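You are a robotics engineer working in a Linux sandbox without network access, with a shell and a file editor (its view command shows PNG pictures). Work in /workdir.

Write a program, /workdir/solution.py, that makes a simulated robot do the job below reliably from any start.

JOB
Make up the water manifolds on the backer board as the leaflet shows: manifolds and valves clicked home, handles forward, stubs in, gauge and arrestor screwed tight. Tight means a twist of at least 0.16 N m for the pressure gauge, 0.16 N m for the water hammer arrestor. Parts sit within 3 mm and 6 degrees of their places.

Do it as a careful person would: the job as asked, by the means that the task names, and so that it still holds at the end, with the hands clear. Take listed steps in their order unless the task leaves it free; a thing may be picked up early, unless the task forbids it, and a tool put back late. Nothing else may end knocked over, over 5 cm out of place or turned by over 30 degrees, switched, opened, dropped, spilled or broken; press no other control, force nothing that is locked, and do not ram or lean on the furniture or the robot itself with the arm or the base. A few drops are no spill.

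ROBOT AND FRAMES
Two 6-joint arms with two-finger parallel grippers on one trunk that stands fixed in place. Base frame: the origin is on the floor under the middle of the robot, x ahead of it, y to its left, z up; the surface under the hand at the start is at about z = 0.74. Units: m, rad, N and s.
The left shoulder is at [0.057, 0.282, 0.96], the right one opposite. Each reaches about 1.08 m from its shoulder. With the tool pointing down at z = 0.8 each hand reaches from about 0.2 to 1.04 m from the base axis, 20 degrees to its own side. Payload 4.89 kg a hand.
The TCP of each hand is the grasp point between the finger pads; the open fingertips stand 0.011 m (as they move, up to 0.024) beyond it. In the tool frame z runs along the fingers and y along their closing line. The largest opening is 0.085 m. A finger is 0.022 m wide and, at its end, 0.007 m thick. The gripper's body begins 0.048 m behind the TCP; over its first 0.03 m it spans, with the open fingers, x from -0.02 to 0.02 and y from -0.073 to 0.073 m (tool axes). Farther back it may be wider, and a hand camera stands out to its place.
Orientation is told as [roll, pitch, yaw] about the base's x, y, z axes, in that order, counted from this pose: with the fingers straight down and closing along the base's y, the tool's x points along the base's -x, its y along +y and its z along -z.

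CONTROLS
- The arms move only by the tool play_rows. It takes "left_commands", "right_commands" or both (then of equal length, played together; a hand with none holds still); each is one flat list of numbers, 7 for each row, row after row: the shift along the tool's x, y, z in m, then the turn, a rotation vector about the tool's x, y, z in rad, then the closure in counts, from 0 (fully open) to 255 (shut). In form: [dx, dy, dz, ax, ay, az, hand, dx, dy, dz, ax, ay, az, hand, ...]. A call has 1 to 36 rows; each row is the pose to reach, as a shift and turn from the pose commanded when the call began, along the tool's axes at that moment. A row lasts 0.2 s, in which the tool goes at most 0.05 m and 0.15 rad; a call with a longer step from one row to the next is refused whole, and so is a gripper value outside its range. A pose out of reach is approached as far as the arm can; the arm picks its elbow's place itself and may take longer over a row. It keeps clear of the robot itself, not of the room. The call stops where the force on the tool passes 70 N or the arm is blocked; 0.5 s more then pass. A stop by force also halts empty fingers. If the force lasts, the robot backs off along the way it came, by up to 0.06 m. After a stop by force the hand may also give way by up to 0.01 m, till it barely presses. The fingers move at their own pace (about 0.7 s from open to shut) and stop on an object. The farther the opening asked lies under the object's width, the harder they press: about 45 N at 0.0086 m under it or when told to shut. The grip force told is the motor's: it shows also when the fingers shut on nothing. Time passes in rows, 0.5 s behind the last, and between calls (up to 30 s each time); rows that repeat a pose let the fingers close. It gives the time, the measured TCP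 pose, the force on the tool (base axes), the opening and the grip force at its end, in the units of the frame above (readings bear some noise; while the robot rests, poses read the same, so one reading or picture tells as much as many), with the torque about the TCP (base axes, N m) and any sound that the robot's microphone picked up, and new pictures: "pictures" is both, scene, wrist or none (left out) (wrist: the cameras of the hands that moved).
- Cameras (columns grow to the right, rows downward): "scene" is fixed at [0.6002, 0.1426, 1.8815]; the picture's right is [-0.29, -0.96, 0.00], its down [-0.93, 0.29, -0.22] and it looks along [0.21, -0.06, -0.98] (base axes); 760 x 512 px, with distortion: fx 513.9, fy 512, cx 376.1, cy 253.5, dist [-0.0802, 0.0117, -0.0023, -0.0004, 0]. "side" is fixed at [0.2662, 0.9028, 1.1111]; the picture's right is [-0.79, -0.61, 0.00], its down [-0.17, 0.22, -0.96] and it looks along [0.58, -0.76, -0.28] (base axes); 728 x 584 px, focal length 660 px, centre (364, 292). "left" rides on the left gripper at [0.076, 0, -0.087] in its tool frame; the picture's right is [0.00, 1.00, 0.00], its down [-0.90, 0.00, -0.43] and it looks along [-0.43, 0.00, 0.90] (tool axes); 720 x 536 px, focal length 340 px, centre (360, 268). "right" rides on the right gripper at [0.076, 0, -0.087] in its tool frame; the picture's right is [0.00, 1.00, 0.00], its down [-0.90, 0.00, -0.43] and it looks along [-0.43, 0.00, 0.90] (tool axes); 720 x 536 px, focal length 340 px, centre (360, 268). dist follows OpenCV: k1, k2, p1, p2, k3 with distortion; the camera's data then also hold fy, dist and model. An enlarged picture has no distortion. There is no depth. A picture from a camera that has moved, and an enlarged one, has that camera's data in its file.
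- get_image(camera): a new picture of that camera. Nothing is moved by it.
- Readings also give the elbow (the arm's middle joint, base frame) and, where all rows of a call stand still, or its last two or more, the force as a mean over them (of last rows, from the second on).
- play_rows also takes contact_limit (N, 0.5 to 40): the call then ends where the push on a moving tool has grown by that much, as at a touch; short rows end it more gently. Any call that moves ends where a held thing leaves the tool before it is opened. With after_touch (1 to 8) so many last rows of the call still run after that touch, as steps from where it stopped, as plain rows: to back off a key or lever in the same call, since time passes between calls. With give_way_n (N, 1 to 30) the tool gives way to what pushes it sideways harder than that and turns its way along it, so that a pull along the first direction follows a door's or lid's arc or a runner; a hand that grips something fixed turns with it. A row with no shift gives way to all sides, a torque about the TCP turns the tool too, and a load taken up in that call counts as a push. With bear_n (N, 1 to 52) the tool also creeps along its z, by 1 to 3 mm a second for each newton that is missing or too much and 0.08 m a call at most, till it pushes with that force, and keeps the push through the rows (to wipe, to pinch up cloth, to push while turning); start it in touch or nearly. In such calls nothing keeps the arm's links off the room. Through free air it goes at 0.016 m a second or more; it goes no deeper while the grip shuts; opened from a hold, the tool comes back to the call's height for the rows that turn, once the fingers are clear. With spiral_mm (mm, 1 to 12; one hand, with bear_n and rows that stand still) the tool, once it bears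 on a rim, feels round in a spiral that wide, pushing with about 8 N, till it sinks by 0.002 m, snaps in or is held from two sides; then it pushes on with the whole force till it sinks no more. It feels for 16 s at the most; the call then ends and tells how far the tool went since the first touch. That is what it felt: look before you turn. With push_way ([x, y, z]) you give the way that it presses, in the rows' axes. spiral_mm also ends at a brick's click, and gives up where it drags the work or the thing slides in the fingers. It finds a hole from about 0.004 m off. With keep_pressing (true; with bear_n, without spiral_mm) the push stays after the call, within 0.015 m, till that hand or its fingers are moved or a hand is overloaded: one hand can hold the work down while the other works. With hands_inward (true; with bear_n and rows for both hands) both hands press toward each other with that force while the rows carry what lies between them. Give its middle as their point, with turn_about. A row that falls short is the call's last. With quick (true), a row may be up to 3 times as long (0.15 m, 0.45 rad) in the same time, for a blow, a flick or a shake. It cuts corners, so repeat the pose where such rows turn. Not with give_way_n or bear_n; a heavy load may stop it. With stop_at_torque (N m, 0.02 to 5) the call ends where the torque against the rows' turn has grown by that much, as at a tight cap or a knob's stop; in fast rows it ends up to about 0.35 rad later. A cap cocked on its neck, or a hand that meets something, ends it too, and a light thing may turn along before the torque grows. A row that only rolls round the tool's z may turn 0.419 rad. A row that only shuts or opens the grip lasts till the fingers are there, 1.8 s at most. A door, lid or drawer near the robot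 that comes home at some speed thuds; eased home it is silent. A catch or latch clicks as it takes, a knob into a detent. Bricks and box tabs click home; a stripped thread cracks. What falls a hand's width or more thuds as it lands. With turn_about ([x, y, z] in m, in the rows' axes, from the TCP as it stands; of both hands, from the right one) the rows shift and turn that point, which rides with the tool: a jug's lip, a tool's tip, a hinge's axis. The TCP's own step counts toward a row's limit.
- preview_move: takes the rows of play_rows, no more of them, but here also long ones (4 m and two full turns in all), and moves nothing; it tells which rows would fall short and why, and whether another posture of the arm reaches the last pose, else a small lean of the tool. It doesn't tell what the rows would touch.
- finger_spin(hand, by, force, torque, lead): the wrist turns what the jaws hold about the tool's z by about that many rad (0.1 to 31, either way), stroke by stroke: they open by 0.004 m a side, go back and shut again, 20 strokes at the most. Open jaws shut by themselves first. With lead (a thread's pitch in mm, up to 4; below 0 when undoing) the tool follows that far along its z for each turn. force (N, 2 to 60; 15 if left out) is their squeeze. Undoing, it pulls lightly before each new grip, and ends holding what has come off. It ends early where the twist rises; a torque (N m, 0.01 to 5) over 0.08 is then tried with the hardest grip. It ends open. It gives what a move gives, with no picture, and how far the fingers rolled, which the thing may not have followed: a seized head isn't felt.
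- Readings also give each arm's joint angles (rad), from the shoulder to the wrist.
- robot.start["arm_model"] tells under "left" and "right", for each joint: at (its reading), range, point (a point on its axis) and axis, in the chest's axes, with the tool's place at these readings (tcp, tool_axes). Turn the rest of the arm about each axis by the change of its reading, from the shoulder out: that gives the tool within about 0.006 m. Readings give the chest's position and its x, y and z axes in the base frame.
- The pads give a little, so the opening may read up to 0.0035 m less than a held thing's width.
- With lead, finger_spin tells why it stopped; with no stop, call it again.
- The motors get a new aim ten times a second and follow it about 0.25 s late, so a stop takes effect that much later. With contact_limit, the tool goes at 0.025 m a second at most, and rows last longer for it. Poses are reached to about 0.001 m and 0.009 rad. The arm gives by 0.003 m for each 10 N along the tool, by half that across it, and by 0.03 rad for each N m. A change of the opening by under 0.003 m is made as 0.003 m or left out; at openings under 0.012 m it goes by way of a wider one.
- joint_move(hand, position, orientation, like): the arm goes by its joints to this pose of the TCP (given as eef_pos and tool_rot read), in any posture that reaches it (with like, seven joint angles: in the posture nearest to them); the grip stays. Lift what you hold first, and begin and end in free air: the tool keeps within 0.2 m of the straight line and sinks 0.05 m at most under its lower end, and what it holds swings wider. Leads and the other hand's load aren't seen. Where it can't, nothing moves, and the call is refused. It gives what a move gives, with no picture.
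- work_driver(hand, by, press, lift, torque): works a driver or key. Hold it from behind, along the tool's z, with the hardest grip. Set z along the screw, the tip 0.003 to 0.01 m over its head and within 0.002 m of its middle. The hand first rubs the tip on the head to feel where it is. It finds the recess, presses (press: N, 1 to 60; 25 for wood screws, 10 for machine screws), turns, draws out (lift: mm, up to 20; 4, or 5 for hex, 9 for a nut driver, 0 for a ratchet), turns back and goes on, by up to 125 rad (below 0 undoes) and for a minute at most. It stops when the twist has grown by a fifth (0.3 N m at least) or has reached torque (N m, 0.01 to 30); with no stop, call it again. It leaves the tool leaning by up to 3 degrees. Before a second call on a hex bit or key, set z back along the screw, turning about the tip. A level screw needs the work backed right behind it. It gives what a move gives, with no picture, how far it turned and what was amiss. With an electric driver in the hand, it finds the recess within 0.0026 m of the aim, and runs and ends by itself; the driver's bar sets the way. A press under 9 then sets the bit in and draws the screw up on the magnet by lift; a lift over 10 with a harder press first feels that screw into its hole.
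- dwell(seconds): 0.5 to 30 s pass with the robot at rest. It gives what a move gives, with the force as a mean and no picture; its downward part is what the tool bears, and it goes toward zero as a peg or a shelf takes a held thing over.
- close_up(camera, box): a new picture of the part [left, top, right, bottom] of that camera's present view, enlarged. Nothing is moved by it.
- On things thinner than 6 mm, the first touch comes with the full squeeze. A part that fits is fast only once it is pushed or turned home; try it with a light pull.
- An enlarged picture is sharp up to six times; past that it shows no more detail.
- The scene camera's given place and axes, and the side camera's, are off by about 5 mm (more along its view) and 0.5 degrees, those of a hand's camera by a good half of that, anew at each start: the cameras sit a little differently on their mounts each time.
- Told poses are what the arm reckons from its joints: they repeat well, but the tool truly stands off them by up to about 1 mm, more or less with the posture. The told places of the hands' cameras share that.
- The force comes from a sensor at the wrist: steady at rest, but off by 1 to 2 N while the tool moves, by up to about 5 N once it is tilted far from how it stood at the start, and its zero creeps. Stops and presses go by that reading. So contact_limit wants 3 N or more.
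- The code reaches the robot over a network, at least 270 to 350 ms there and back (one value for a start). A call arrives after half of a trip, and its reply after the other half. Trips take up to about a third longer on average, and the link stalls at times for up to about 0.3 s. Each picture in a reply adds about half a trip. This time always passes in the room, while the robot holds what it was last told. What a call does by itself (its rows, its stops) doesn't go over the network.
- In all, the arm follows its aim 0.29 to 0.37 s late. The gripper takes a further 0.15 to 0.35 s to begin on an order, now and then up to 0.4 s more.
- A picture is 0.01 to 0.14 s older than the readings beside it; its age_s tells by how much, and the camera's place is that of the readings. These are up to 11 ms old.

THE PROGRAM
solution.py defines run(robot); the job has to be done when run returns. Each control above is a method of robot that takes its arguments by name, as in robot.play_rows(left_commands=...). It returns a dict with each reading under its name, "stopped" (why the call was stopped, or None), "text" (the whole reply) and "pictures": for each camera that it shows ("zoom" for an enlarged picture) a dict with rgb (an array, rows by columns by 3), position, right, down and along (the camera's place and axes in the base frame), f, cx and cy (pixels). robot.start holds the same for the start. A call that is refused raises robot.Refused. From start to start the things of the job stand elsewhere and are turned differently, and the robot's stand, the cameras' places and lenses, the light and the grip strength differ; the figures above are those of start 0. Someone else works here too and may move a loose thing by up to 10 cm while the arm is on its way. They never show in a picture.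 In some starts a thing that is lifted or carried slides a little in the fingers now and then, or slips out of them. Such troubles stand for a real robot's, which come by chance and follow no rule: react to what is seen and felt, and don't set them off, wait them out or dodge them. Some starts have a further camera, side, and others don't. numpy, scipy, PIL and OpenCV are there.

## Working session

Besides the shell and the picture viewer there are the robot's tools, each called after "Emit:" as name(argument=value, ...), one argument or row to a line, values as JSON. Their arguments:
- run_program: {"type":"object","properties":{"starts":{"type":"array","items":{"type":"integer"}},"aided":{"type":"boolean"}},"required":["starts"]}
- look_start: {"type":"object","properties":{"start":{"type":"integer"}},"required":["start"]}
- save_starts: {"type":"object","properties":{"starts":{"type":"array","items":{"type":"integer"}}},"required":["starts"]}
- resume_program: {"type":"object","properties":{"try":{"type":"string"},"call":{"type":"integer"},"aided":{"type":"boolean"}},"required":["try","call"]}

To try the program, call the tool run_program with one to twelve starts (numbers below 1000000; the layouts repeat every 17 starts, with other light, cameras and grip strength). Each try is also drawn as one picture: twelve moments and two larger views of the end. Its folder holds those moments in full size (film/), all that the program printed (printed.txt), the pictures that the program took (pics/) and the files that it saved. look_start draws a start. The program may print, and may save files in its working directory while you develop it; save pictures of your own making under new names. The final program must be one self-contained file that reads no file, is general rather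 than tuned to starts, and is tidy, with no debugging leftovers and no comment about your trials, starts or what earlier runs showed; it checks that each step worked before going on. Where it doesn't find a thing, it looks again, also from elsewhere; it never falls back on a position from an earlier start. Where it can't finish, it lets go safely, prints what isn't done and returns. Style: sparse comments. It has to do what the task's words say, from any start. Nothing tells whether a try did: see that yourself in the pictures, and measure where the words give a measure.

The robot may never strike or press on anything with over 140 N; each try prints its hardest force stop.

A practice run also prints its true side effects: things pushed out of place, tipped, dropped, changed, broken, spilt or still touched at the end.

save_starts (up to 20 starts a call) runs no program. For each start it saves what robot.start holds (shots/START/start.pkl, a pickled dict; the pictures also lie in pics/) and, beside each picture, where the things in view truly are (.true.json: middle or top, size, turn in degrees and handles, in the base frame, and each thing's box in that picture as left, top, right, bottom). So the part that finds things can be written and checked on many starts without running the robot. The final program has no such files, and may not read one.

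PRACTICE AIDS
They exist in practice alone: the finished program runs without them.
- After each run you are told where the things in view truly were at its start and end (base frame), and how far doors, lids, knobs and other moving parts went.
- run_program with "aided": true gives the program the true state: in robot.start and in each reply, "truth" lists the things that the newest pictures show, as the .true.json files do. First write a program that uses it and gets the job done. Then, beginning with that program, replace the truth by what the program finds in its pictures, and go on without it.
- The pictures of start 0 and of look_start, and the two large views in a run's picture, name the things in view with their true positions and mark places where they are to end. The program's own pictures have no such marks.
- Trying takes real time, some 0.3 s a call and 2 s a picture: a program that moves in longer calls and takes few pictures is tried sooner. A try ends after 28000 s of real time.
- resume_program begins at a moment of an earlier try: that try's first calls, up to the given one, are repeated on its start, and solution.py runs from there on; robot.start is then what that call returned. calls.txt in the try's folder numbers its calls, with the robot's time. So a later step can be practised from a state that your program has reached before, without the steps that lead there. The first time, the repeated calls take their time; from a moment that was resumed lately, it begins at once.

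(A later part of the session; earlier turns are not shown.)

```bash
cd /workdir; cat src/f_terrain.py src/g_bench.py exp/e4.py
```

```text
# ---------------------------------------------------------------- obstacles

class Terrain:
    """Heights of everything on the bench, widened by three margins: fine, coarse and wide."""
    CELL, LOW, CELLS = 2 * MM, np.array([0.1, -0.9]), (700, 900)

    def __init__(self, things, top, wall):
        self.wall = wall
        self.fine = np.full(self.CELLS, top + 1 * MM, np.float32)
        for thing in things:
            for cells, heights in self.columns(thing):
                self.fine[cells] = np.maximum(self.fine[cells], heights)
        self.coarse, self.wide = self.widened(self.fine, 4) + 5 * MM, self.widened(self.fine, 22)

    @staticmethod
    def widened(heights, cells):
        return cv2.dilate(heights, np.ones((2 * cells + 1,) * 2, np.uint8))

    def columns(self, thing):
        if thing.columns is None or thing.columns[0] is not thing.T:
            patches = []
            for corners, planes in zip(thing.shape.solids, thing.shape.planes):
                corners, planes = apply(thing.T, corners)[:, :2], planes @ inv(thing.T)
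                low, high = self.cell(corners.min(0) - 4 * MM), self.cell(corners.max(0) + 4 * MM) + 1
                points = grid(*(self.LOW[k] + self.CELL * np.arange(low[k], high[k]) for k in (0, 1)), 0)
                margin = (2.5 - 1.5 * abs(planes[:, 2])) * MM
                up = np.where(abs(planes[:, 2]) < 1e-4, 1e-4, planes[:, 2])
                z = (margin - points @ planes[:, :3].T - planes[:, 3]) / up
                roof, floor = z[..., up > 0].min(-1), z[..., up < 0].max(-1)
                patches.append((np.s_[low[0]:high[0], low[1]:high[1]], np.where(roof > floor, roof, 0)))
            thing.columns = thing.T, patches
        return thing.columns[1]

    def cell(self, xy):
        return np.clip(((xy - self.LOW) / self.CELL + 0.5).astype(int), 0, np.array(self.CELLS) - 1)

    def height(self, heights, points):
        cell = self.cell(points[..., :2])
        return heights[cell[..., 0], cell[..., 1]]

    def room(self, heights, points):
        """The least clearance of each set of points."""
        return np.minimum(points[..., 2] - self.height(heights, points), points[..., 1] - self.wall).min(-1)


@functools.cache
def gripper_points(width):
    """Points on the pads, on the linkage behind them and on the rest of the hand."""
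    shape = gripper_shape(width)
    points = np.vstack([shape.corners, shape.skin, shape.edge_at])
    tip = fingertip(width * MM)

    def thinned(points, pitch):
        return points[np.sort(np.unique((points / pitch).round(), axis=0, return_index=True)[1])]
    near = np.vstack([points[points[:, 2] > tip - 0.001], points[points[:, 2] > tip - 0.036]])
    return thinned(near, 4.5 * MM), thinned(points[points[:, 2] <= tip - 0.036], 16 * MM)


def segment_distance(points, a, b):
    way = (b - a)[..., None, :]
    along = np.clip(((points - a[..., None, :]) * way).sum(-1) / (way * way).sum(-1), 0, 1)
    return norm(points - a[..., None, :] - along[..., None] * way, axis=-1).min(-1)


def arm_room(arm, other, tools, terrain):
    """Clearance of the wrist and forearm from the room, the robot's trunk and the other hand."""
    q, reachable = arm.joints(tools)
    elbow, first, second, third = arm.links(q)[1]
    balls = np.stack([elbow, (elbow + first) / 2, first, first + 0.15 * (first - second), second, third], axis=-2)
    hand = apply(tools, np.array([[0, 0, 0], [0, 0.06, -0.05], [0, -0.06, -0.05], [0.08, 0, -0.1], [0, 0, -0.13]]))
    everything = np.concatenate([balls[..., 2:, :], hand], axis=-2)
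    others = apply(other.tool, np.array([[0, 0, -0.02], [0, 0, -0.27]]))
    trunk = np.maximum(everything[..., 0] - 0.27, everything[..., 2] - 1.12).min(-1)
    room = np.min([terrain.room(terrain.wide, balls) - 0.055, trunk, segment_distance(hand, elbow, first) - 0.085,
                   segment_distance(everything, *others) - 0.17], axis=0)
    return np.where(reachable, room, -1)


def hand_room(tools, opening, terrain, passing=False):
    """Clearance of the gripper; when only passing, the fingers too keep the coarse margin."""
    pads, body = gripper_points(round(opening / MM))
    return np.minimum(terrain.room(terrain.coarse if passing else terrain.fine, apply(tools, pads)),
                      terrain.room(terrain.coarse, apply(tools, body)))


# ---------------------------------------------------------------- what is where, and getting about

DETOURS = ((0, 0), (0.03, 0), (0.06, 0), (0.1, 0.02), (0.04, 0.1), (0.15, 0.08), (0.1, 0.2), (0.25, 0.25))


class Bench:
    def __init__(self, robot):
        self.robot, self.top = robot, 0.74
        self.arms = [Arm(robot, 'left'), Arm(robot, 'right')]
        self.kinds = make_kinds()
        self.board, self.leaflet, self.block = (Thing(self.kinds[key]) for key in ('board', 'leaflet', 'block'))
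        keys = [('manifold', BLUE), ('manifold', RED), 'arrestor', 'gauge']
        keys += [(sort, colour) for sort in ('valve', 'stub') for colour in (BLUE, RED) for _ in OUTLETS[colour]]
        self.parts = [Thing(self.kinds[key]) for key in keys]
        self.front, self.right, self.left = 0.4, -0.7, 0.7
        self.tints, self.scene_mount = {}, np.eye(4)

    def other(self, arm):
        return self.arms[arm is self.arms[0]]

    def things(self, *without):
        held = [arm.held for arm in self.arms]
        return [thing for thing in (self.board, self.leaflet, self.block, *self.parts)
                if thing.T is not None and thing not in without and thing not in held]

    def bodies(self, *without):
        return [thing.body for thing in self.things(*without)]

    def terrain(self, *without):
        return Terrain(self.things(*without), self.top, self.right - 0.055)

    def move_board(self, T):
        self.board.T = T
        for part in self.parts:
            if part.seat is not None:
                part.T = T @ part.seat

    # -- moving

    def free_room(self, arm, tools, terrain):
        room = np.minimum(arm_room(arm, self.other(arm), tools, terrain), hand_room(tools, arm.width, terrain, True))
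        if arm.held:
            skin = np.vstack([arm.held.shape.skin[:250], arm.held.shape.corners[::5]])
            room = np.minimum(room, terrain.room(terrain.coarse, apply(tools @ arm.in_hand, skin)))
        return room

    def route(self, arm, goal):
        terrain, start = self.terrain(), arm.tool
        least = np.minimum(self.free_room(arm, np.array([start, goal]), terrain) - 1.5 * MM, 0)

        def detour(T, up, back):
            for more in (0, 0.02, 0.05, 0.1):
                via = shift(up * EZ - (back + more * (up > 0)) * unit((T[:3, 3] - arm.base) * [1, 1, 0])) @ T
                if arm.joints(via)[1] or not up:
                    return via
        for one, two in sorted(itertools.product(DETOURS, repeat=2), key=lambda pair: np.sum(pair)):
            vias = [detour(start, *one), detour(goal, *two)]
            if all(via is not None for via in vias):
                path = arm.joint_path(start, *vias, goal)
                near = norm(path[:, None, :3, 3] - [start[:3, 3], goal[:3, 3]], axis=2) < 0.05
                if (self.free_room(arm, path, terrain) >= (near * least).min(1)).all():
                    return path
        raise Setback(f'no free way for the {arm.name} hand')

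    def travel(self, arm, goal, opening=None):
        for attempt in range(3):
            stopped = arm.play(paced(self.route(arm, goal), 0.8 if arm.held else 1), opening)
            self.check_hold(arm)
            far, turned = gap(arm.tool, goal)
            if far < 8 * MM and turned < 3 * DEG:
                return
            if stopped:
                break
        raise Setback(f'the {arm.name} hand did not get there ({stopped})')

    def check_hold(self, arm):
        if arm.held and arm.width < 5 * MM:
            part, arm.held = arm.held, None
            part.T = None
            raise Setback(f'the {part.name} slipped out')

    def park(self, arm):
        home = shift([0.33, arm.side * 0.3, self.top + 0.37]) @ DOWN
        if gap(arm.tool, home)[0] > 0.02:
            if self.board.T is None:
                arm.play(paced(arm.joint_path(arm.tool, home)))
            else:
                self.travel(arm, home)

    # -- looking

    def enlarge(self, camera, picture, points, aim=np.eye(4)):
        """An enlarged picture around these points, given how the camera has moved since `picture`."""
        local = apply(inv(aim @ camera_pose(picture)), points)
        local[:, 2] = np.maximum(local[:, 2], 0.02)
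        lens = np.array([[picture['f'], 0, picture['cx']], [0, picture.get('fy', picture['f']), picture['cy']], EZ])
        uv = cv2.projectPoints(local, np.zeros(3), np.zeros(3), lens, picture.get('dist', np.zeros(5)))[0][:, 0]
        size = np.array(picture['rgb'].shape[1::-1])
        uv = np.clip(uv, 0, size)
        half = size / 2 * np.clip((np.ptp(uv, axis=0) / size).max(), 1 / 5, 1)
        middle = np.clip((uv.min(0) + uv.max(0)) / 2, half, size - half)
        corners = np.r_[middle - half, middle + half].round().astype(int).tolist()
        return self.robot.close_up(camera=camera, box=corners)['pictures']['zoom']

    def hand_view(self, arm, points, margin=0.015):
        points = (np.asarray(points)[:, None] + margin * np.vstack([np.eye(3), -np.eye(3)])).reshape(-1, 3)
        picture = self.enlarge(arm.name, arm.picture, points, arm.tool @ arm.camera @ inv(camera_pose(arm.picture)))
        if arm.name not in self.tints:
            self.tints[arm.name] = bench_tint(picture, self.top, self.board)
        view = View(picture, self.tints[arm.name], arm.mount)
        arm.camera_places.append(inv(arm.tool) @ view.told)
        arm.tool = view.told @ inv(arm.told_camera)
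        view.blockers = [(gripper_shape(round(arm.width / MM)), arm.tool)]
        return view

    def scene_view(self):
        """The whole bench from the scene camera, in enlarged tiles, with both hands out of the way."""
        for arm in self.arms:
            self.park(arm)
        whole = self.robot.start['pictures']['scene']
        xs, ys = np.linspace(0.4, 1.15, 3), np.linspace(-0.72, 0.75, 5)
        tiles = [grid(xs[i:i + 2] + [-0.02, 0.02], ys[j:j + 2] + [-0.02, 0.02], self.top).reshape(-1, 3)
                 for i in range(2) for j in range(4)]
        bench = grid([0.35, 1.45], [-0.82, 0.82], self.top).reshape(-1, 3)
        local = apply(inv(camera_pose(whole)), bench)
        picture = stitched([self.enlarge('scene', whole, points) for points in (bench, *tiles)],
                           local[:, :2] / local[:, 2:], 1100)
        view = View(picture, bench_tint(picture, self.top, self.board), self.scene_mount)
        view.blockers = [(gripper_shape(round(arm.width / MM)), arm.tool) for arm in self.arms]
        return view

    def viewpoints(self, arm, target, distance):
        """Tool poses from which the hand's camera sees the target, with their headings and tilts."""
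        heading, tilt, scale = (a.ravel() for a in np.meshgrid(
            np.arange(-180, 180, 15) * DEG, np.arange(-30, 61, 15) * DEG, [1, 1.25, 1.6]))
        tools = turn(EZ, heading) @ turn(EY, -tilt) @ DOWN
        aim = apply(arm.camera, np.outer(scale * distance, unit([0, -0.13, 1])))
        tools[:, :3, 3] = target - np.einsum('nij,nj->ni', tools[:, :3, :3], aim)
        terrain = self.terrain()
        free = np.minimum(self.free_room(arm, tools, terrain), hand_room(tools, arm.width, terrain) - 0.02) > 0.005
        return tools[free], heading[free], tilt[free], scale[free]

    def calibrate(self, arm):
        """Finds how the hand's camera really sits, from several views of the board."""
        self.park(self.other(arm))
        board, views = self.board, []
        target = board.middle + 0.05 * arm.side * EY
        tools, heading, tilt, scale = self.viewpoints(arm, target, 0.3)
        ahead = np.arctan2(*(target - arm.base)[1::-1])
        for want_heading, want_tilt in ((0, 20), (70, -10), (0, -20), (-70, 10), (-140, -15)):
            off = np.angle(np.exp(1j * (heading - ahead + arm.side * want_heading * DEG)))
            self.travel(arm, tools[(abs(off) + abs(tilt - want_tilt * DEG) + scale).argmin()])
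            views.append(self.hand_view(arm, apply(board.T, board.shape.corners)))
        T = board.kind.search(views[-1], [self.top], board.middle, 0.3, known=self.bodies(board))
        if not T:
            raise Setback('the board is not where it was seen')
        T, arm.mount = fit_mount(board.shape, T[0][0], views, arm.mount, self.bodies(board))
        return T

    def survey(self):
        """Finds the board and every loose part."""
        view = self.scene_view()
        middle = np.array([0.8, 0, self.top])
        self.front, self.right, self.left = find_edges(view, self.top)
        loose = [part for part in self.parts if part.seat is None]
        for thing in (self.block, *loose):
            thing.T = None
        for T, _ in self.board.kind.search(view, [self.top], middle, 0.6):
            self.move_board(T)
        if self.leaflet.T is None:
            self.leaflet.T = find_leaflet(view, self.top, self.bodies())
        view.blockers += [self.leaflet.body] * (self.leaflet.T is not None)
        for key, kind in self.kinds.items():
            wanted = [part for part in loose if part.kind is kind]
            if not wanted:
                continue
            if key[0] == 'stub':
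                found = self.kinds['stub top', key[1]].search(view, [self.top + BLOCK_TOP], middle, 0.9,
                                                              len(wanted), self.bodies())
            else:
                found = kind.search(view, [self.top], middle, 0.9, len(wanted), self.bodies())
            for part, (T, sure) in zip(wanted, found):
                part.T = T
        stubs = np.array([part.middle for part in loose if part.T is not None and part.name.endswith('stub')])
        way = np.linalg.svd(stubs - stubs.mean(0))[2][0]
        self.block.T = shift([*stubs.mean(0)[:2], self.top]) @ turn(EZ, np.arctan2(way[1], way[0]))
        return view


import pickle
np.set_printoptions(precision=2,suppress=True,linewidth=160)
def run(robot):
    b=Bench(robot); log=dict(start={k:v for k,v in robot.start.items() if k!='pictures'},pics=[])
    old=b.enlarge
    def enl(cam,*a):
        p=old(cam,*a); log['pics'].append((cam,p,[(x.tool.copy(),x.width) for x in b.arms])); return p
    b.enlarge=enl
    try:
        b.survey(); log['things']=[(t.name,t.T) for t in b.things()]
        print('missing',[p.name for p in b.parts if p.T is None],b.front,b.right)
        for arm in b.arms:
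            T=b.calibrate(arm); print(arm.name,T[:3,3]*1e3,rotvec(T)/DEG,arm.mount[:3,3]*1e3,rotvec(arm.mount)/DEG)
    except Exception as e:
        import traceback; print(traceback.format_exc())
    pickle.dump(log,open('log.pkl','wb'))
```

```bash
cd /workdir; cat tools/dbg.py tools/fake.py tools/truth.py tools/util.py tools/mont.py tmp/t3.py; ls shots shots/0 start0/pics; ls -la runs/*
```

```text
def overlay(view,items,scale=1.0,blockers=()):
    im=cv2.resize(np.clip(view.levels[0],0,255).astype(np.uint8),None,fx=scale,fy=scale,interpolation=cv2.INTER_AREA)
    for shape,T in items:
        at=outline(shape,T,view,blockers,2000)[0]
        for u,v in ((view.project(at)+.5)*scale-.5).round().astype(int): cv2.circle(im,(int(u),int(v)),0 if view.pixel(at[0])/scale>0.0005 else 1,(0,255,0),-1)
    return im
def sheet(ims,cols,name='tmp/a.png'):
    h=max(i.shape[0] for i in ims); w=max(i.shape[1] for i in ims)
    W=np.zeros((h*((len(ims)+cols-1)//cols),w*cols,3),np.uint8)
    for k,i in enumerate(ims): W[k//cols*h:k//cols*h+i.shape[0],k%cols*w:k%cols*w+i.shape[1]]=i
    cv2.imwrite(name,W[...,::-1])
np.set_printoptions(precision=2,suppress=True,linewidth=160)
import pickle
class Replay:
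    """serves recorded close-ups; kinematic arms"""
    class Refused(Exception): pass
    def __init__(s,start,pics=()):
        s.start=start; s.pics=list(pics); s.state={k:v for k,v in start.items() if k not in('pictures','arm_model')}; s.t=0
    def close_up(s,camera,box): return {'pictures':{'zoom':s.pics.pop(0)}}
    def play_rows(s,**kw):
        for h in('left','right'):
            if h+'_commands' in kw:
                rows=np.array(kw[h+'_commands']).reshape(-1,7); assert len(rows)<=36
                D=shift(rows[:,:3])@spin(rows[:,3:6]); st=inv(np.concatenate([np.eye(4)[None],D[:-1]]))@D
                assert norm(st[:,:3,3],axis=1).max()<.05 and norm(rotvec(st),axis=1).max()<.15
                T=pose(Rotation.from_euler('xyz',s.state[h+'_tool_rot']).as_matrix(),s.state[h+'_eef_pos'])@DOWN@D[-1]
                s.state[h+'_eef_pos']=T[:3,3]; s.state[h+'_tool_rot']=Rotation.from_matrix((T@DOWN)[:3,:3]).as_euler('xyz')
                s.state[h+'_width']=.085*(1-rows[-1,6]/255); s.t+=.2*len(rows)+.9
        return dict(s.state)
import json,pickle,numpy as np
def things(i):
    th={}
    for c in ['scene','left','right','side']:
        try: t=json.load(open(f'/workdir/shots/{i}/pics/000_{c}.true.json'))['things']
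        except: continue
        for x in t: th[(x['name'],tuple(x['centre']))]=x
    return list(th.values())
def start(i): return pickle.load(open(f'/workdir/shots/{i}/start.pkl','rb'))
import json, numpy as np, cv2
from PIL import Image
def load(f):
    d=json.load(open(f[:-4]+'.json'))
    d={k:(np.array(v) if isinstance(v,list) else v) for k,v in d.items()}
    d['rgb']=np.array(Image.open(f).convert('RGB')); return d
def ray(p,u,v): 
    return p['right']*(u-p['cx'])/p['f']+p['down']*(v-p['cy'])/p['f']+p['along']
def onz(p,u,v,z):
    r=ray(p,u,v); return p['position']+r*(z-p['position'][2])/r[2]
def onplane(p,u,v,P,n):
    r=ray(p,u,v); return p['position']+r*((np.array(P)-p['position'])@n)/(r@n)
import sys
from PIL import Image, ImageDraw
# mont.py out cols scale files...
out,cols,sc=sys.argv[1],int(sys.argv[2]),float(sys.argv[3]); fs=sys.argv[4:]
ims=[Image.open(f).convert('RGB') for f in fs]
w=int(max(i.width for i in ims)*sc); h=int(max(i.height for i in ims)*sc)
W=Image.new('RGB',(w*cols,h*((len(ims)+cols-1)//cols)))
for k,(f,i) in enumerate(zip(fs,ims)):
    i=i.resize((int(i.width*sc),int(i.height*sc)),Image.LANCZOS)
    d=ImageDraw.Draw(i); t=f.split('/')[-1][:-4]; d.rectangle([0,0,6*len(t)+4,11],fill=0); d.text((2,0),t,fill=(255,255,0))
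    W.paste(i,((k%cols)*w,(k//cols)*h))
W.save(out)
import sys,pickle,time; sys.path.insert(0,'tools')
from truth import *
import glob
for f in sorted(glob.glob('src/[a-g]_*.py'))+['tools/dbg.py','tools/fake.py']: exec(compile(open(f).read(),f,'exec'))
os_=Kind.search
def S(self,*a,**k):
    r=os_(self,*a,**k); print(self.name.split()[-1][:5],*[f'{q:.2f}' for T,q in r],end='; '); return r
Kind.search=S
for s in (0,8,12,13):
    L=pickle.load(open(f'runs/004_start{s}/log.pkl','rb')); tiles=[l[3] for l in L if l[0]=='tile']
    b=Bench(Replay(start(s),tiles)); t=time.time(); v=b.survey(); print(b.front,b.right,time.time()-t)
    for arm in b.arms:
        b.hand_view=lambda arm,p: print(arm.name,arm.tool[:3,3],round(b.robot.t,1),round(time.time()-t,1),end=' ') if s==0 else None
        try: b.calibrate(arm)
        except AttributeError: pass
    print()
shots:
0
1
10
11
12
13
14
15
16
2
3
4
5
6
7
8
9

shots/0:
pics
start.pkl

start0/pics:
000_left.json
000_left.png
000_right.json
000_right.png
000_scene.json
000_scene.png
000_side.json
000_side.png
runs/002_start0:
total 1036
drwxr-xr-x 2 agent agent    4096 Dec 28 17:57 .
drwxr-xr-x 9 agent agent    4096 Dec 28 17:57 ..
-rw-r--r-- 1 agent agent     136 Jan  1  1970 calls.txt
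-rw-r--r-- 1 agent agent 1032711 Jan  1  1970 film.png
-rw-r--r-- 1 agent agent    4561 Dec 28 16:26 printed.txt
-rw-r--r-- 1 agent agent     600 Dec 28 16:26 solution.py

runs/003_start2:
total 1660
drwxr-xr-x 2 agent agent    4096 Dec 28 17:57 .
drwxr-xr-x 9 agent agent    4096 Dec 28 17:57 ..
-rw-r--r-- 1 agent agent    1494 Jan  1  1970 calls.txt
-rw-r--r-- 1 agent agent 1673014 Jan  1  1970 film.png
-rw-r--r-- 1 agent agent    3269 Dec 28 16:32 printed.txt
-rw-r--r-- 1 agent agent    6028 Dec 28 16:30 solution.py

runs/004_start0:
total 26608
drwxr-xr-x 2 agent agent     4096 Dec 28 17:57 .
drwxr-xr-x 9 agent agent     4096 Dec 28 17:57 ..
-rw-r--r-- 1 agent agent      721 Jan  1  1970 calls.txt
-rw-r--r-- 1 agent agent  1623812 Jan  1  1970 film.png
-rw-r--r-- 1 agent agent 25599838 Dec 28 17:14 log.pkl
-rw-r--r-- 1 agent agent        0 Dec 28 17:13 printed.txt
-rw-r--r-- 1 agent agent     5924 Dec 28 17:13 solution.py

runs/004_start12:
total 26660
drwxr-xr-x 2 agent agent     4096 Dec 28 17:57 .
drwxr-xr-x 9 agent agent     4096 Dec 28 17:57 ..
-rw-r--r-- 1 agent agent      662 Jan  1  1970 calls.txt
-rw-r--r-- 1 agent agent  1678918 Jan  1  1970 film.png
-rw-r--r-- 1 agent agent 25599822 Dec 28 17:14 log.pkl
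-rw-r--r-- 1 agent agent        0 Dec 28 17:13 printed.txt
-rw-r--r-- 1 agent agent     5924 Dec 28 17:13 solution.py

runs/004_start13:
total 26628
drwxr-xr-x 2 agent agent     4096 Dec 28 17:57 .
drwxr-xr-x 9 agent agent     4096 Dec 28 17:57 ..
-rw-r--r-- 1 agent agent      662 Jan  1  1970 calls.txt
-rw-r--r-- 1 agent agent  1643289 Jan  1  1970 film.png
-rw-r--r-- 1 agent agent 25599824 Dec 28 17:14 log.pkl
-rw-r--r-- 1 agent agent        0 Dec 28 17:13 printed.txt
-rw-r--r-- 1 agent agent     5924 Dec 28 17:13 solution.py

runs/004_start8:
total 26588
drwxr-xr-x 2 agent agent     4096 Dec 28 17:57 .
drwxr-xr-x 9 agent agent     4096 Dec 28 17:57 ..
-rw-r--r-- 1 agent agent      662 Jan  1  1970 calls.txt
-rw-r--r-- 1 agent agent  1602121 Jan  1  1970 film.png
-rw-r--r-- 1 agent agent 25599744 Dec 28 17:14 log.pkl
-rw-r--r-- 1 agent agent        0 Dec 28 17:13 printed.txt
-rw-r--r-- 1 agent agent     5924 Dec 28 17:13 solution.py

runs/005_start2:
total 10500
drwxr-xr-x 2 agent agent    4096 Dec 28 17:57 .
drwxr-xr-x 9 agent agent    4096 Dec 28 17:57 ..
-rw-r--r-- 1 agent agent    1041 Jan  1  1970 calls.txt
-rw-r--r-- 1 agent agent 1418608 Jan  1  1970 film.png
-rw-r--r-- 1 agent agent 9303152 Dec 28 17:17 log.pkl
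-rw-r--r-- 1 agent agent    2464 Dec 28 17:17 printed.txt
-rw-r--r-- 1 agent agent    5796 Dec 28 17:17 solution.py
```

View /workdir/start0/pics/000_scene.png

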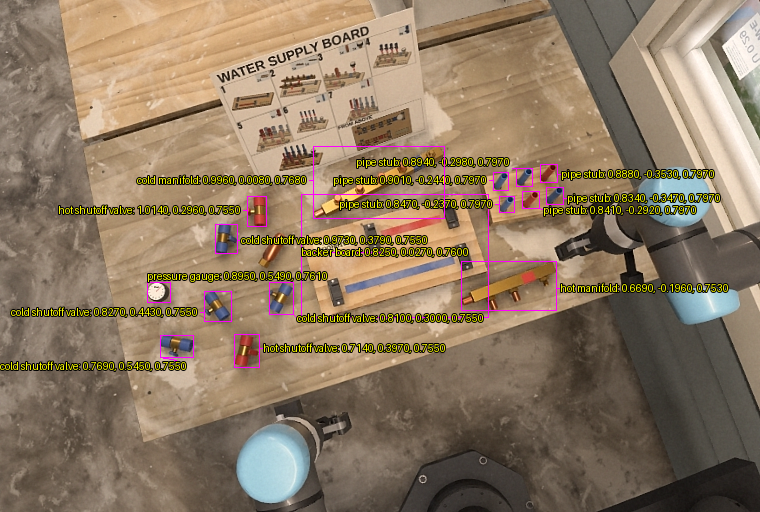

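Emit:
run_program(
  starts=[8,13,3,5],
)

```text
start 8: the program ran to its end; ended at 67 s after 32 calls; force stops 0; side effects: none; picture: runs/006_start8/film.png
truly, at the start (base frame, m): backer board middle [0.622, 0.079, 0.76], turned -92.0 degrees; pipe stub middle [0.572, -0.208, 0.797], turned -159.0 degrees; pipe stub middle [0.642, -0.241, 0.797], turned -159.0 degrees; pipe stub middle [0.611, -0.311, 0.797], turned -159.0 degrees; pipe stub middle [0.623, -0.189, 0.797], turned -159.0 degrees; pipe stub middle [0.591, -0.26, 0.797], turned -159.0 degrees; pipe stub middle [0.661, -0.292, 0.797], turned -159.0 degrees; cold manifold middle [0.817, 0.064, 0.768], turned 74.0 degrees; cold shutoff valve middle [0.566, 0.436, 0.755], turned -95.0 degrees; cold shutoff valve middle [0.564, 0.358, 0.755], turned -160.0 degrees; cold shutoff valve middle [0.786, 0.581, 0.755], turned -27.0 degrees; cold shutoff valve middle [0.647, 0.604, 0.755], turned -97.0 degrees; pressure gauge middle [0.884, 0.347, 0.761], turned -52.0 degrees; hot manifold middle [0.841, -0.31, 0.753], turned -97.0 degrees; hot shutoff valve middle [0.689, 0.331, 0.755], turned 33.0 degrees; hot shutoff valve middle [0.703, 0.431, 0.755], turned -23.0 degrees
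truly, at the end (base frame, m): backer board middle [0.622, 0.079, 0.76], turned -92.0 degrees; pipe stub middle [0.572, -0.208, 0.797], turned -159.0 degrees; pipe stub middle [0.642, -0.241, 0.797], turned -159.0 degrees; pipe stub middle [0.611, -0.311, 0.797], turned -159.0 degrees; pipe stub middle [0.623, -0.189, 0.797], turned -159.0 degrees; pipe stub middle [0.591, -0.26, 0.797], turned -159.0 degrees; pipe stub middle [0.661, -0.292, 0.797], turned -159.0 degrees; cold manifold middle [0.817, 0.064, 0.768], turned 74.0 degrees; cold shutoff valve middle [0.566, 0.436, 0.755], turned -95.0 degrees; cold shutoff valve middle [0.564, 0.358, 0.755], turned -160.0 degrees; cold shutoff valve middle [0.786, 0.581, 0.755], turned -27.0 degrees; cold shutoff valve middle [0.647, 0.604, 0.755], turned -97.0 degrees; pressure gauge middle [0.884, 0.347, 0.761], turned -52.0 degrees; hot manifold middle [0.841, -0.31, 0.753], turned -97.0 degrees; hot shutoff valve middle [0.689, 0.331, 0.755], turned 33.0 degrees; hot shutoff valve middle [0.703, 0.431, 0.755], turned -23.0 degrees
missing ['pressure gauge'] 0.4410000000000001 -0.5089999999999998
left [621.26  79.48 740.75] [  0.08   0.09 -92.66] [ 3.28  0.37 -4.67] [ 0.05  0.19 -0.07]
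right [622.01  79.63 740.07] [  0.13   0.1  -92.39] [-1.96  2.23 -0.61] [ 0.22 -0.16  0.15]

start 13: the program ran to its end; ended at 67 s after 32 calls; force stops 0; side effects: none; picture: runs/006_start13/film.png
truly, at the start (base frame, m): backer board middle [0.769, -0.014, 0.76], turned 85.0 degrees; pipe stub middle [0.719, -0.352, 0.797], turned -172.0 degrees; pipe stub middle [0.78, -0.399, 0.797], turned -172.0 degrees; pipe stub middle [0.733, -0.461, 0.797], turned -172.0 degrees; pipe stub middle [0.772, -0.345, 0.797], turned -172.0 degrees; pipe stub middle [0.726, -0.407, 0.797], turned -172.0 degrees; pipe stub middle [0.787, -0.454, 0.797], turned -172.0 degrees; cold manifold middle [0.946, -0.05, 0.768], turned -92.0 degrees; cold shutoff valve middle [0.898, 0.367, 0.755], turned -170.0 degrees; cold shutoff valve middle [0.597, 0.216, 0.755], turned 135.0 degrees; cold shutoff valve middle [0.845, 0.274, 0.755], turned -120.0 degrees; cold shutoff valve middle [1.037, 0.263, 0.755], turned 89.0 degrees; pressure gauge middle [0.625, 0.363, 0.761], turned -45.0 degrees; hot manifold middle [0.911, -0.426, 0.753], turned 82.0 degrees; hot shutoff valve middle [0.759, 0.487, 0.755], turned -93.0 degrees; hot shutoff valve middle [0.943, 0.213, 0.755], turned 95.0 degrees
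truly, at the end (base frame, m): backer board middle [0.769, -0.014, 0.76], turned 85.0 degrees; pipe stub middle [0.719, -0.352, 0.797], turned -172.0 degrees; pipe stub middle [0.78, -0.399, 0.797], turned -172.0 degrees; pipe stub middle [0.733, -0.461, 0.797], turned -172.0 degrees; pipe stub middle [0.772, -0.345, 0.797], turned -172.0 degrees; pipe stub middle [0.726, -0.407, 0.797], turned -172.0 degrees; pipe stub middle [0.787, -0.454, 0.797], turned -172.0 degrees; cold manifold middle [0.946, -0.05, 0.768], turned -92.0 degrees; cold shutoff valve middle [0.898, 0.367, 0.755], turned -170.0 degrees; cold shutoff valve middle [0.597, 0.216, 0.755], turned 135.0 degrees; cold shutoff valve middle [0.845, 0.274, 0.755], turned -120.0 degrees; cold shutoff valve middle [1.037, 0.263, 0.755], turned 89.0 degrees; pressure gauge middle [0.625, 0.363, 0.761], turned -45.0 degrees; hot manifold middle [0.911, -0.426, 0.753], turned 82.0 degrees; hot shutoff valve middle [0.759, 0.487, 0.755], turned -93.0 degrees; hot shutoff valve middle [0.943, 0.213, 0.755], turned 95.0 degrees
missing [] 0.5460000000000003 -0.6769999999999999
left [769.14 -13.69 740.5 ] [ 0.02  0.06 84.65] [ 0.47 -1.93  1.05] [-0.06  0.06 -0.03]
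right [766.42 -37.59 741.16] [-0.26 -0.09 84.85] [ 1.78 -1.6  -3.67] [ 0.16  0.29 -0.01]

start 3: the program ran to its end; ended at 66 s after 32 calls; force stops 0; side effects: none; picture: runs/006_start3/film.png
truly, at the start (base frame, m): backer board middle [0.762, -0.016, 0.76], turned -94.0 degrees; pipe stub middle [0.818, -0.295, 0.797], turned -173.0 degrees; pipe stub middle [0.878, -0.344, 0.797], turned -173.0 degrees; pipe stub middle [0.83, -0.404, 0.797], turned -173.0 degrees; pipe stub middle [0.871, -0.289, 0.797], turned -173.0 degrees; pipe stub middle [0.824, -0.35, 0.797], turned -173.0 degrees; pipe stub middle [0.884, -0.398, 0.797], turned -173.0 degrees; cold manifold middle [0.954, -0.035, 0.768], turned -74.0 degrees; cold shutoff valve middle [0.646, 0.417, 0.755], turned -151.0 degrees; cold shutoff valve middle [0.78, 0.282, 0.755], turned -61.0 degrees; cold shutoff valve middle [0.62, 0.305, 0.755], turned -63.0 degrees; cold shutoff valve middle [0.915, 0.34, 0.755], turned 138.0 degrees; pressure gauge middle [0.754, 0.389, 0.761], turned -91.0 degrees; hot manifold middle [1.001, -0.382, 0.753], turned 69.0 degrees; hot shutoff valve middle [0.815, 0.502, 0.755], turned 158.0 degrees; hot shutoff valve middle [0.938, 0.21, 0.755], turned -27.0 degrees
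truly, at the end (base frame, m): backer board middle [0.762, -0.016, 0.76], turned -94.0 degrees; pipe stub middle [0.818, -0.295, 0.797], turned -173.0 degrees; pipe stub middle [0.878, -0.344, 0.797], turned -173.0 degrees; pipe stub middle [0.83, -0.404, 0.797], turned -173.0 degrees; pipe stub middle [0.871, -0.289, 0.797], turned -173.0 degrees; pipe stub middle [0.824, -0.35, 0.797], turned -173.0 degrees; pipe stub middle [0.884, -0.398, 0.797], turned -173.0 degrees; cold manifold middle [0.954, -0.035, 0.768], turned -74.0 degrees; cold shutoff valve middle [0.646, 0.417, 0.755], turned -151.0 degrees; cold shutoff valve middle [0.78, 0.282, 0.755], turned -61.0 degrees; cold shutoff valve middle [0.62, 0.305, 0.755], turned -63.0 degrees; cold shutoff valve middle [0.915, 0.34, 0.755], turned 138.0 degrees; pressure gauge middle [0.754, 0.389, 0.761], turned -91.0 degrees; hot manifold middle [1.001, -0.382, 0.753], turned 69.0 degrees; hot shutoff valve middle [0.815, 0.502, 0.755], turned 158.0 degrees; hot shutoff valve middle [0.938, 0.21, 0.755], turned -27.0 degrees
missing [] 0.5910000000000002 -0.6199999999999999
left [762.45 -16.4  741.19] [ -0.02   0.02 -94.29] [ 2.85  0.18 -4.43] [-0.05  0.17  0.07]
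right [762.52 -16.59 740.02] [  0.09   0.08 -94.77] [-1.02  1.63  1.53] [ 0.26 -0.05  0.16]

start 5: the program ran to its end; ended at 66 s after 32 calls; force stops 0; side effects: none; picture: runs/006_start5/film.png
truly, at the start (base frame, m): backer board middle [0.696, 0.043, 0.76], turned -90.0 degrees; pipe stub middle [0.574, -0.227, 0.797], turned 165.0 degrees; pipe stub middle [0.612, -0.294, 0.797], turned 165.0 degrees; pipe stub middle [0.546, -0.333, 0.797], turned 165.0 degrees; pipe stub middle [0.626, -0.241, 0.797], turned 165.0 degrees; pipe stub middle [0.56, -0.28, 0.797], turned 165.0 degrees; pipe stub middle [0.598, -0.347, 0.797], turned 165.0 degrees; cold manifold middle [0.831, 0.079, 0.768], turned 87.0 degrees; cold shutoff valve middle [0.682, 0.487, 0.755], turned -15.0 degrees; cold shutoff valve middle [0.646, 0.365, 0.755], turned 136.0 degrees; cold shutoff valve middle [0.547, 0.134, 0.755], turned 102.0 degrees; cold shutoff valve middle [0.544, 0.265, 0.755], turned 155.0 degrees; pressure gauge middle [0.914, 0.089, 0.761], turned -175.0 degrees; hot manifold middle [0.999, -0.341, 0.753], turned 41.0 degrees; hot shutoff valve middle [0.782, 0.325, 0.755], turned -40.0 degrees; hot shutoff valve middle [0.916, 0.222, 0.755], turned 176.0 degrees
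truly, at the end (base frame, m): backer board middle [0.696, 0.043, 0.76], turned -90.0 degrees; pipe stub middle [0.574, -0.227, 0.797], turned 165.0 degrees; pipe stub middle [0.612, -0.294, 0.797], turned 165.0 degrees; pipe stub middle [0.546, -0.333, 0.797], turned 165.0 degrees; pipe stub middle [0.626, -0.241, 0.797], turned 165.0 degrees; pipe stub middle [0.56, -0.28, 0.797], turned 165.0 degrees; pipe stub middle [0.598, -0.347, 0.797], turned 165.0 degrees; cold manifold middle [0.831, 0.079, 0.768], turned 87.0 degrees; cold shutoff valve middle [0.682, 0.487, 0.755], turned -15.0 degrees; cold shutoff valve middle [0.646, 0.365, 0.755], turned 136.0 degrees; cold shutoff valve middle [0.547, 0.134, 0.755], turned 102.0 degrees; cold shutoff valve middle [0.544, 0.265, 0.755], turned 155.0 degrees; pressure gauge middle [0.914, 0.089, 0.761], turned -175.0 degrees; hot manifold middle [0.999, -0.341, 0.753], turned 41.0 degrees; hot shutoff valve middle [0.782, 0.325, 0.755], turned -40.0 degrees; hot shutoff valve middle [0.916, 0.222, 0.755], turned 176.0 degrees
missing [] 0.48300000000000015 -0.5629999999999998
left [697.17  44.22 742.22] [  0.03  -0.09 -90.12] [ 0.7  -0.24 -1.29] [-0.    0.07  0.02]
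right [695.06  43.2  738.76] [ -0.1    0.11 -90.29] [ 0.9   1.45 -2.39] [0.38 0.1  0.31]
```

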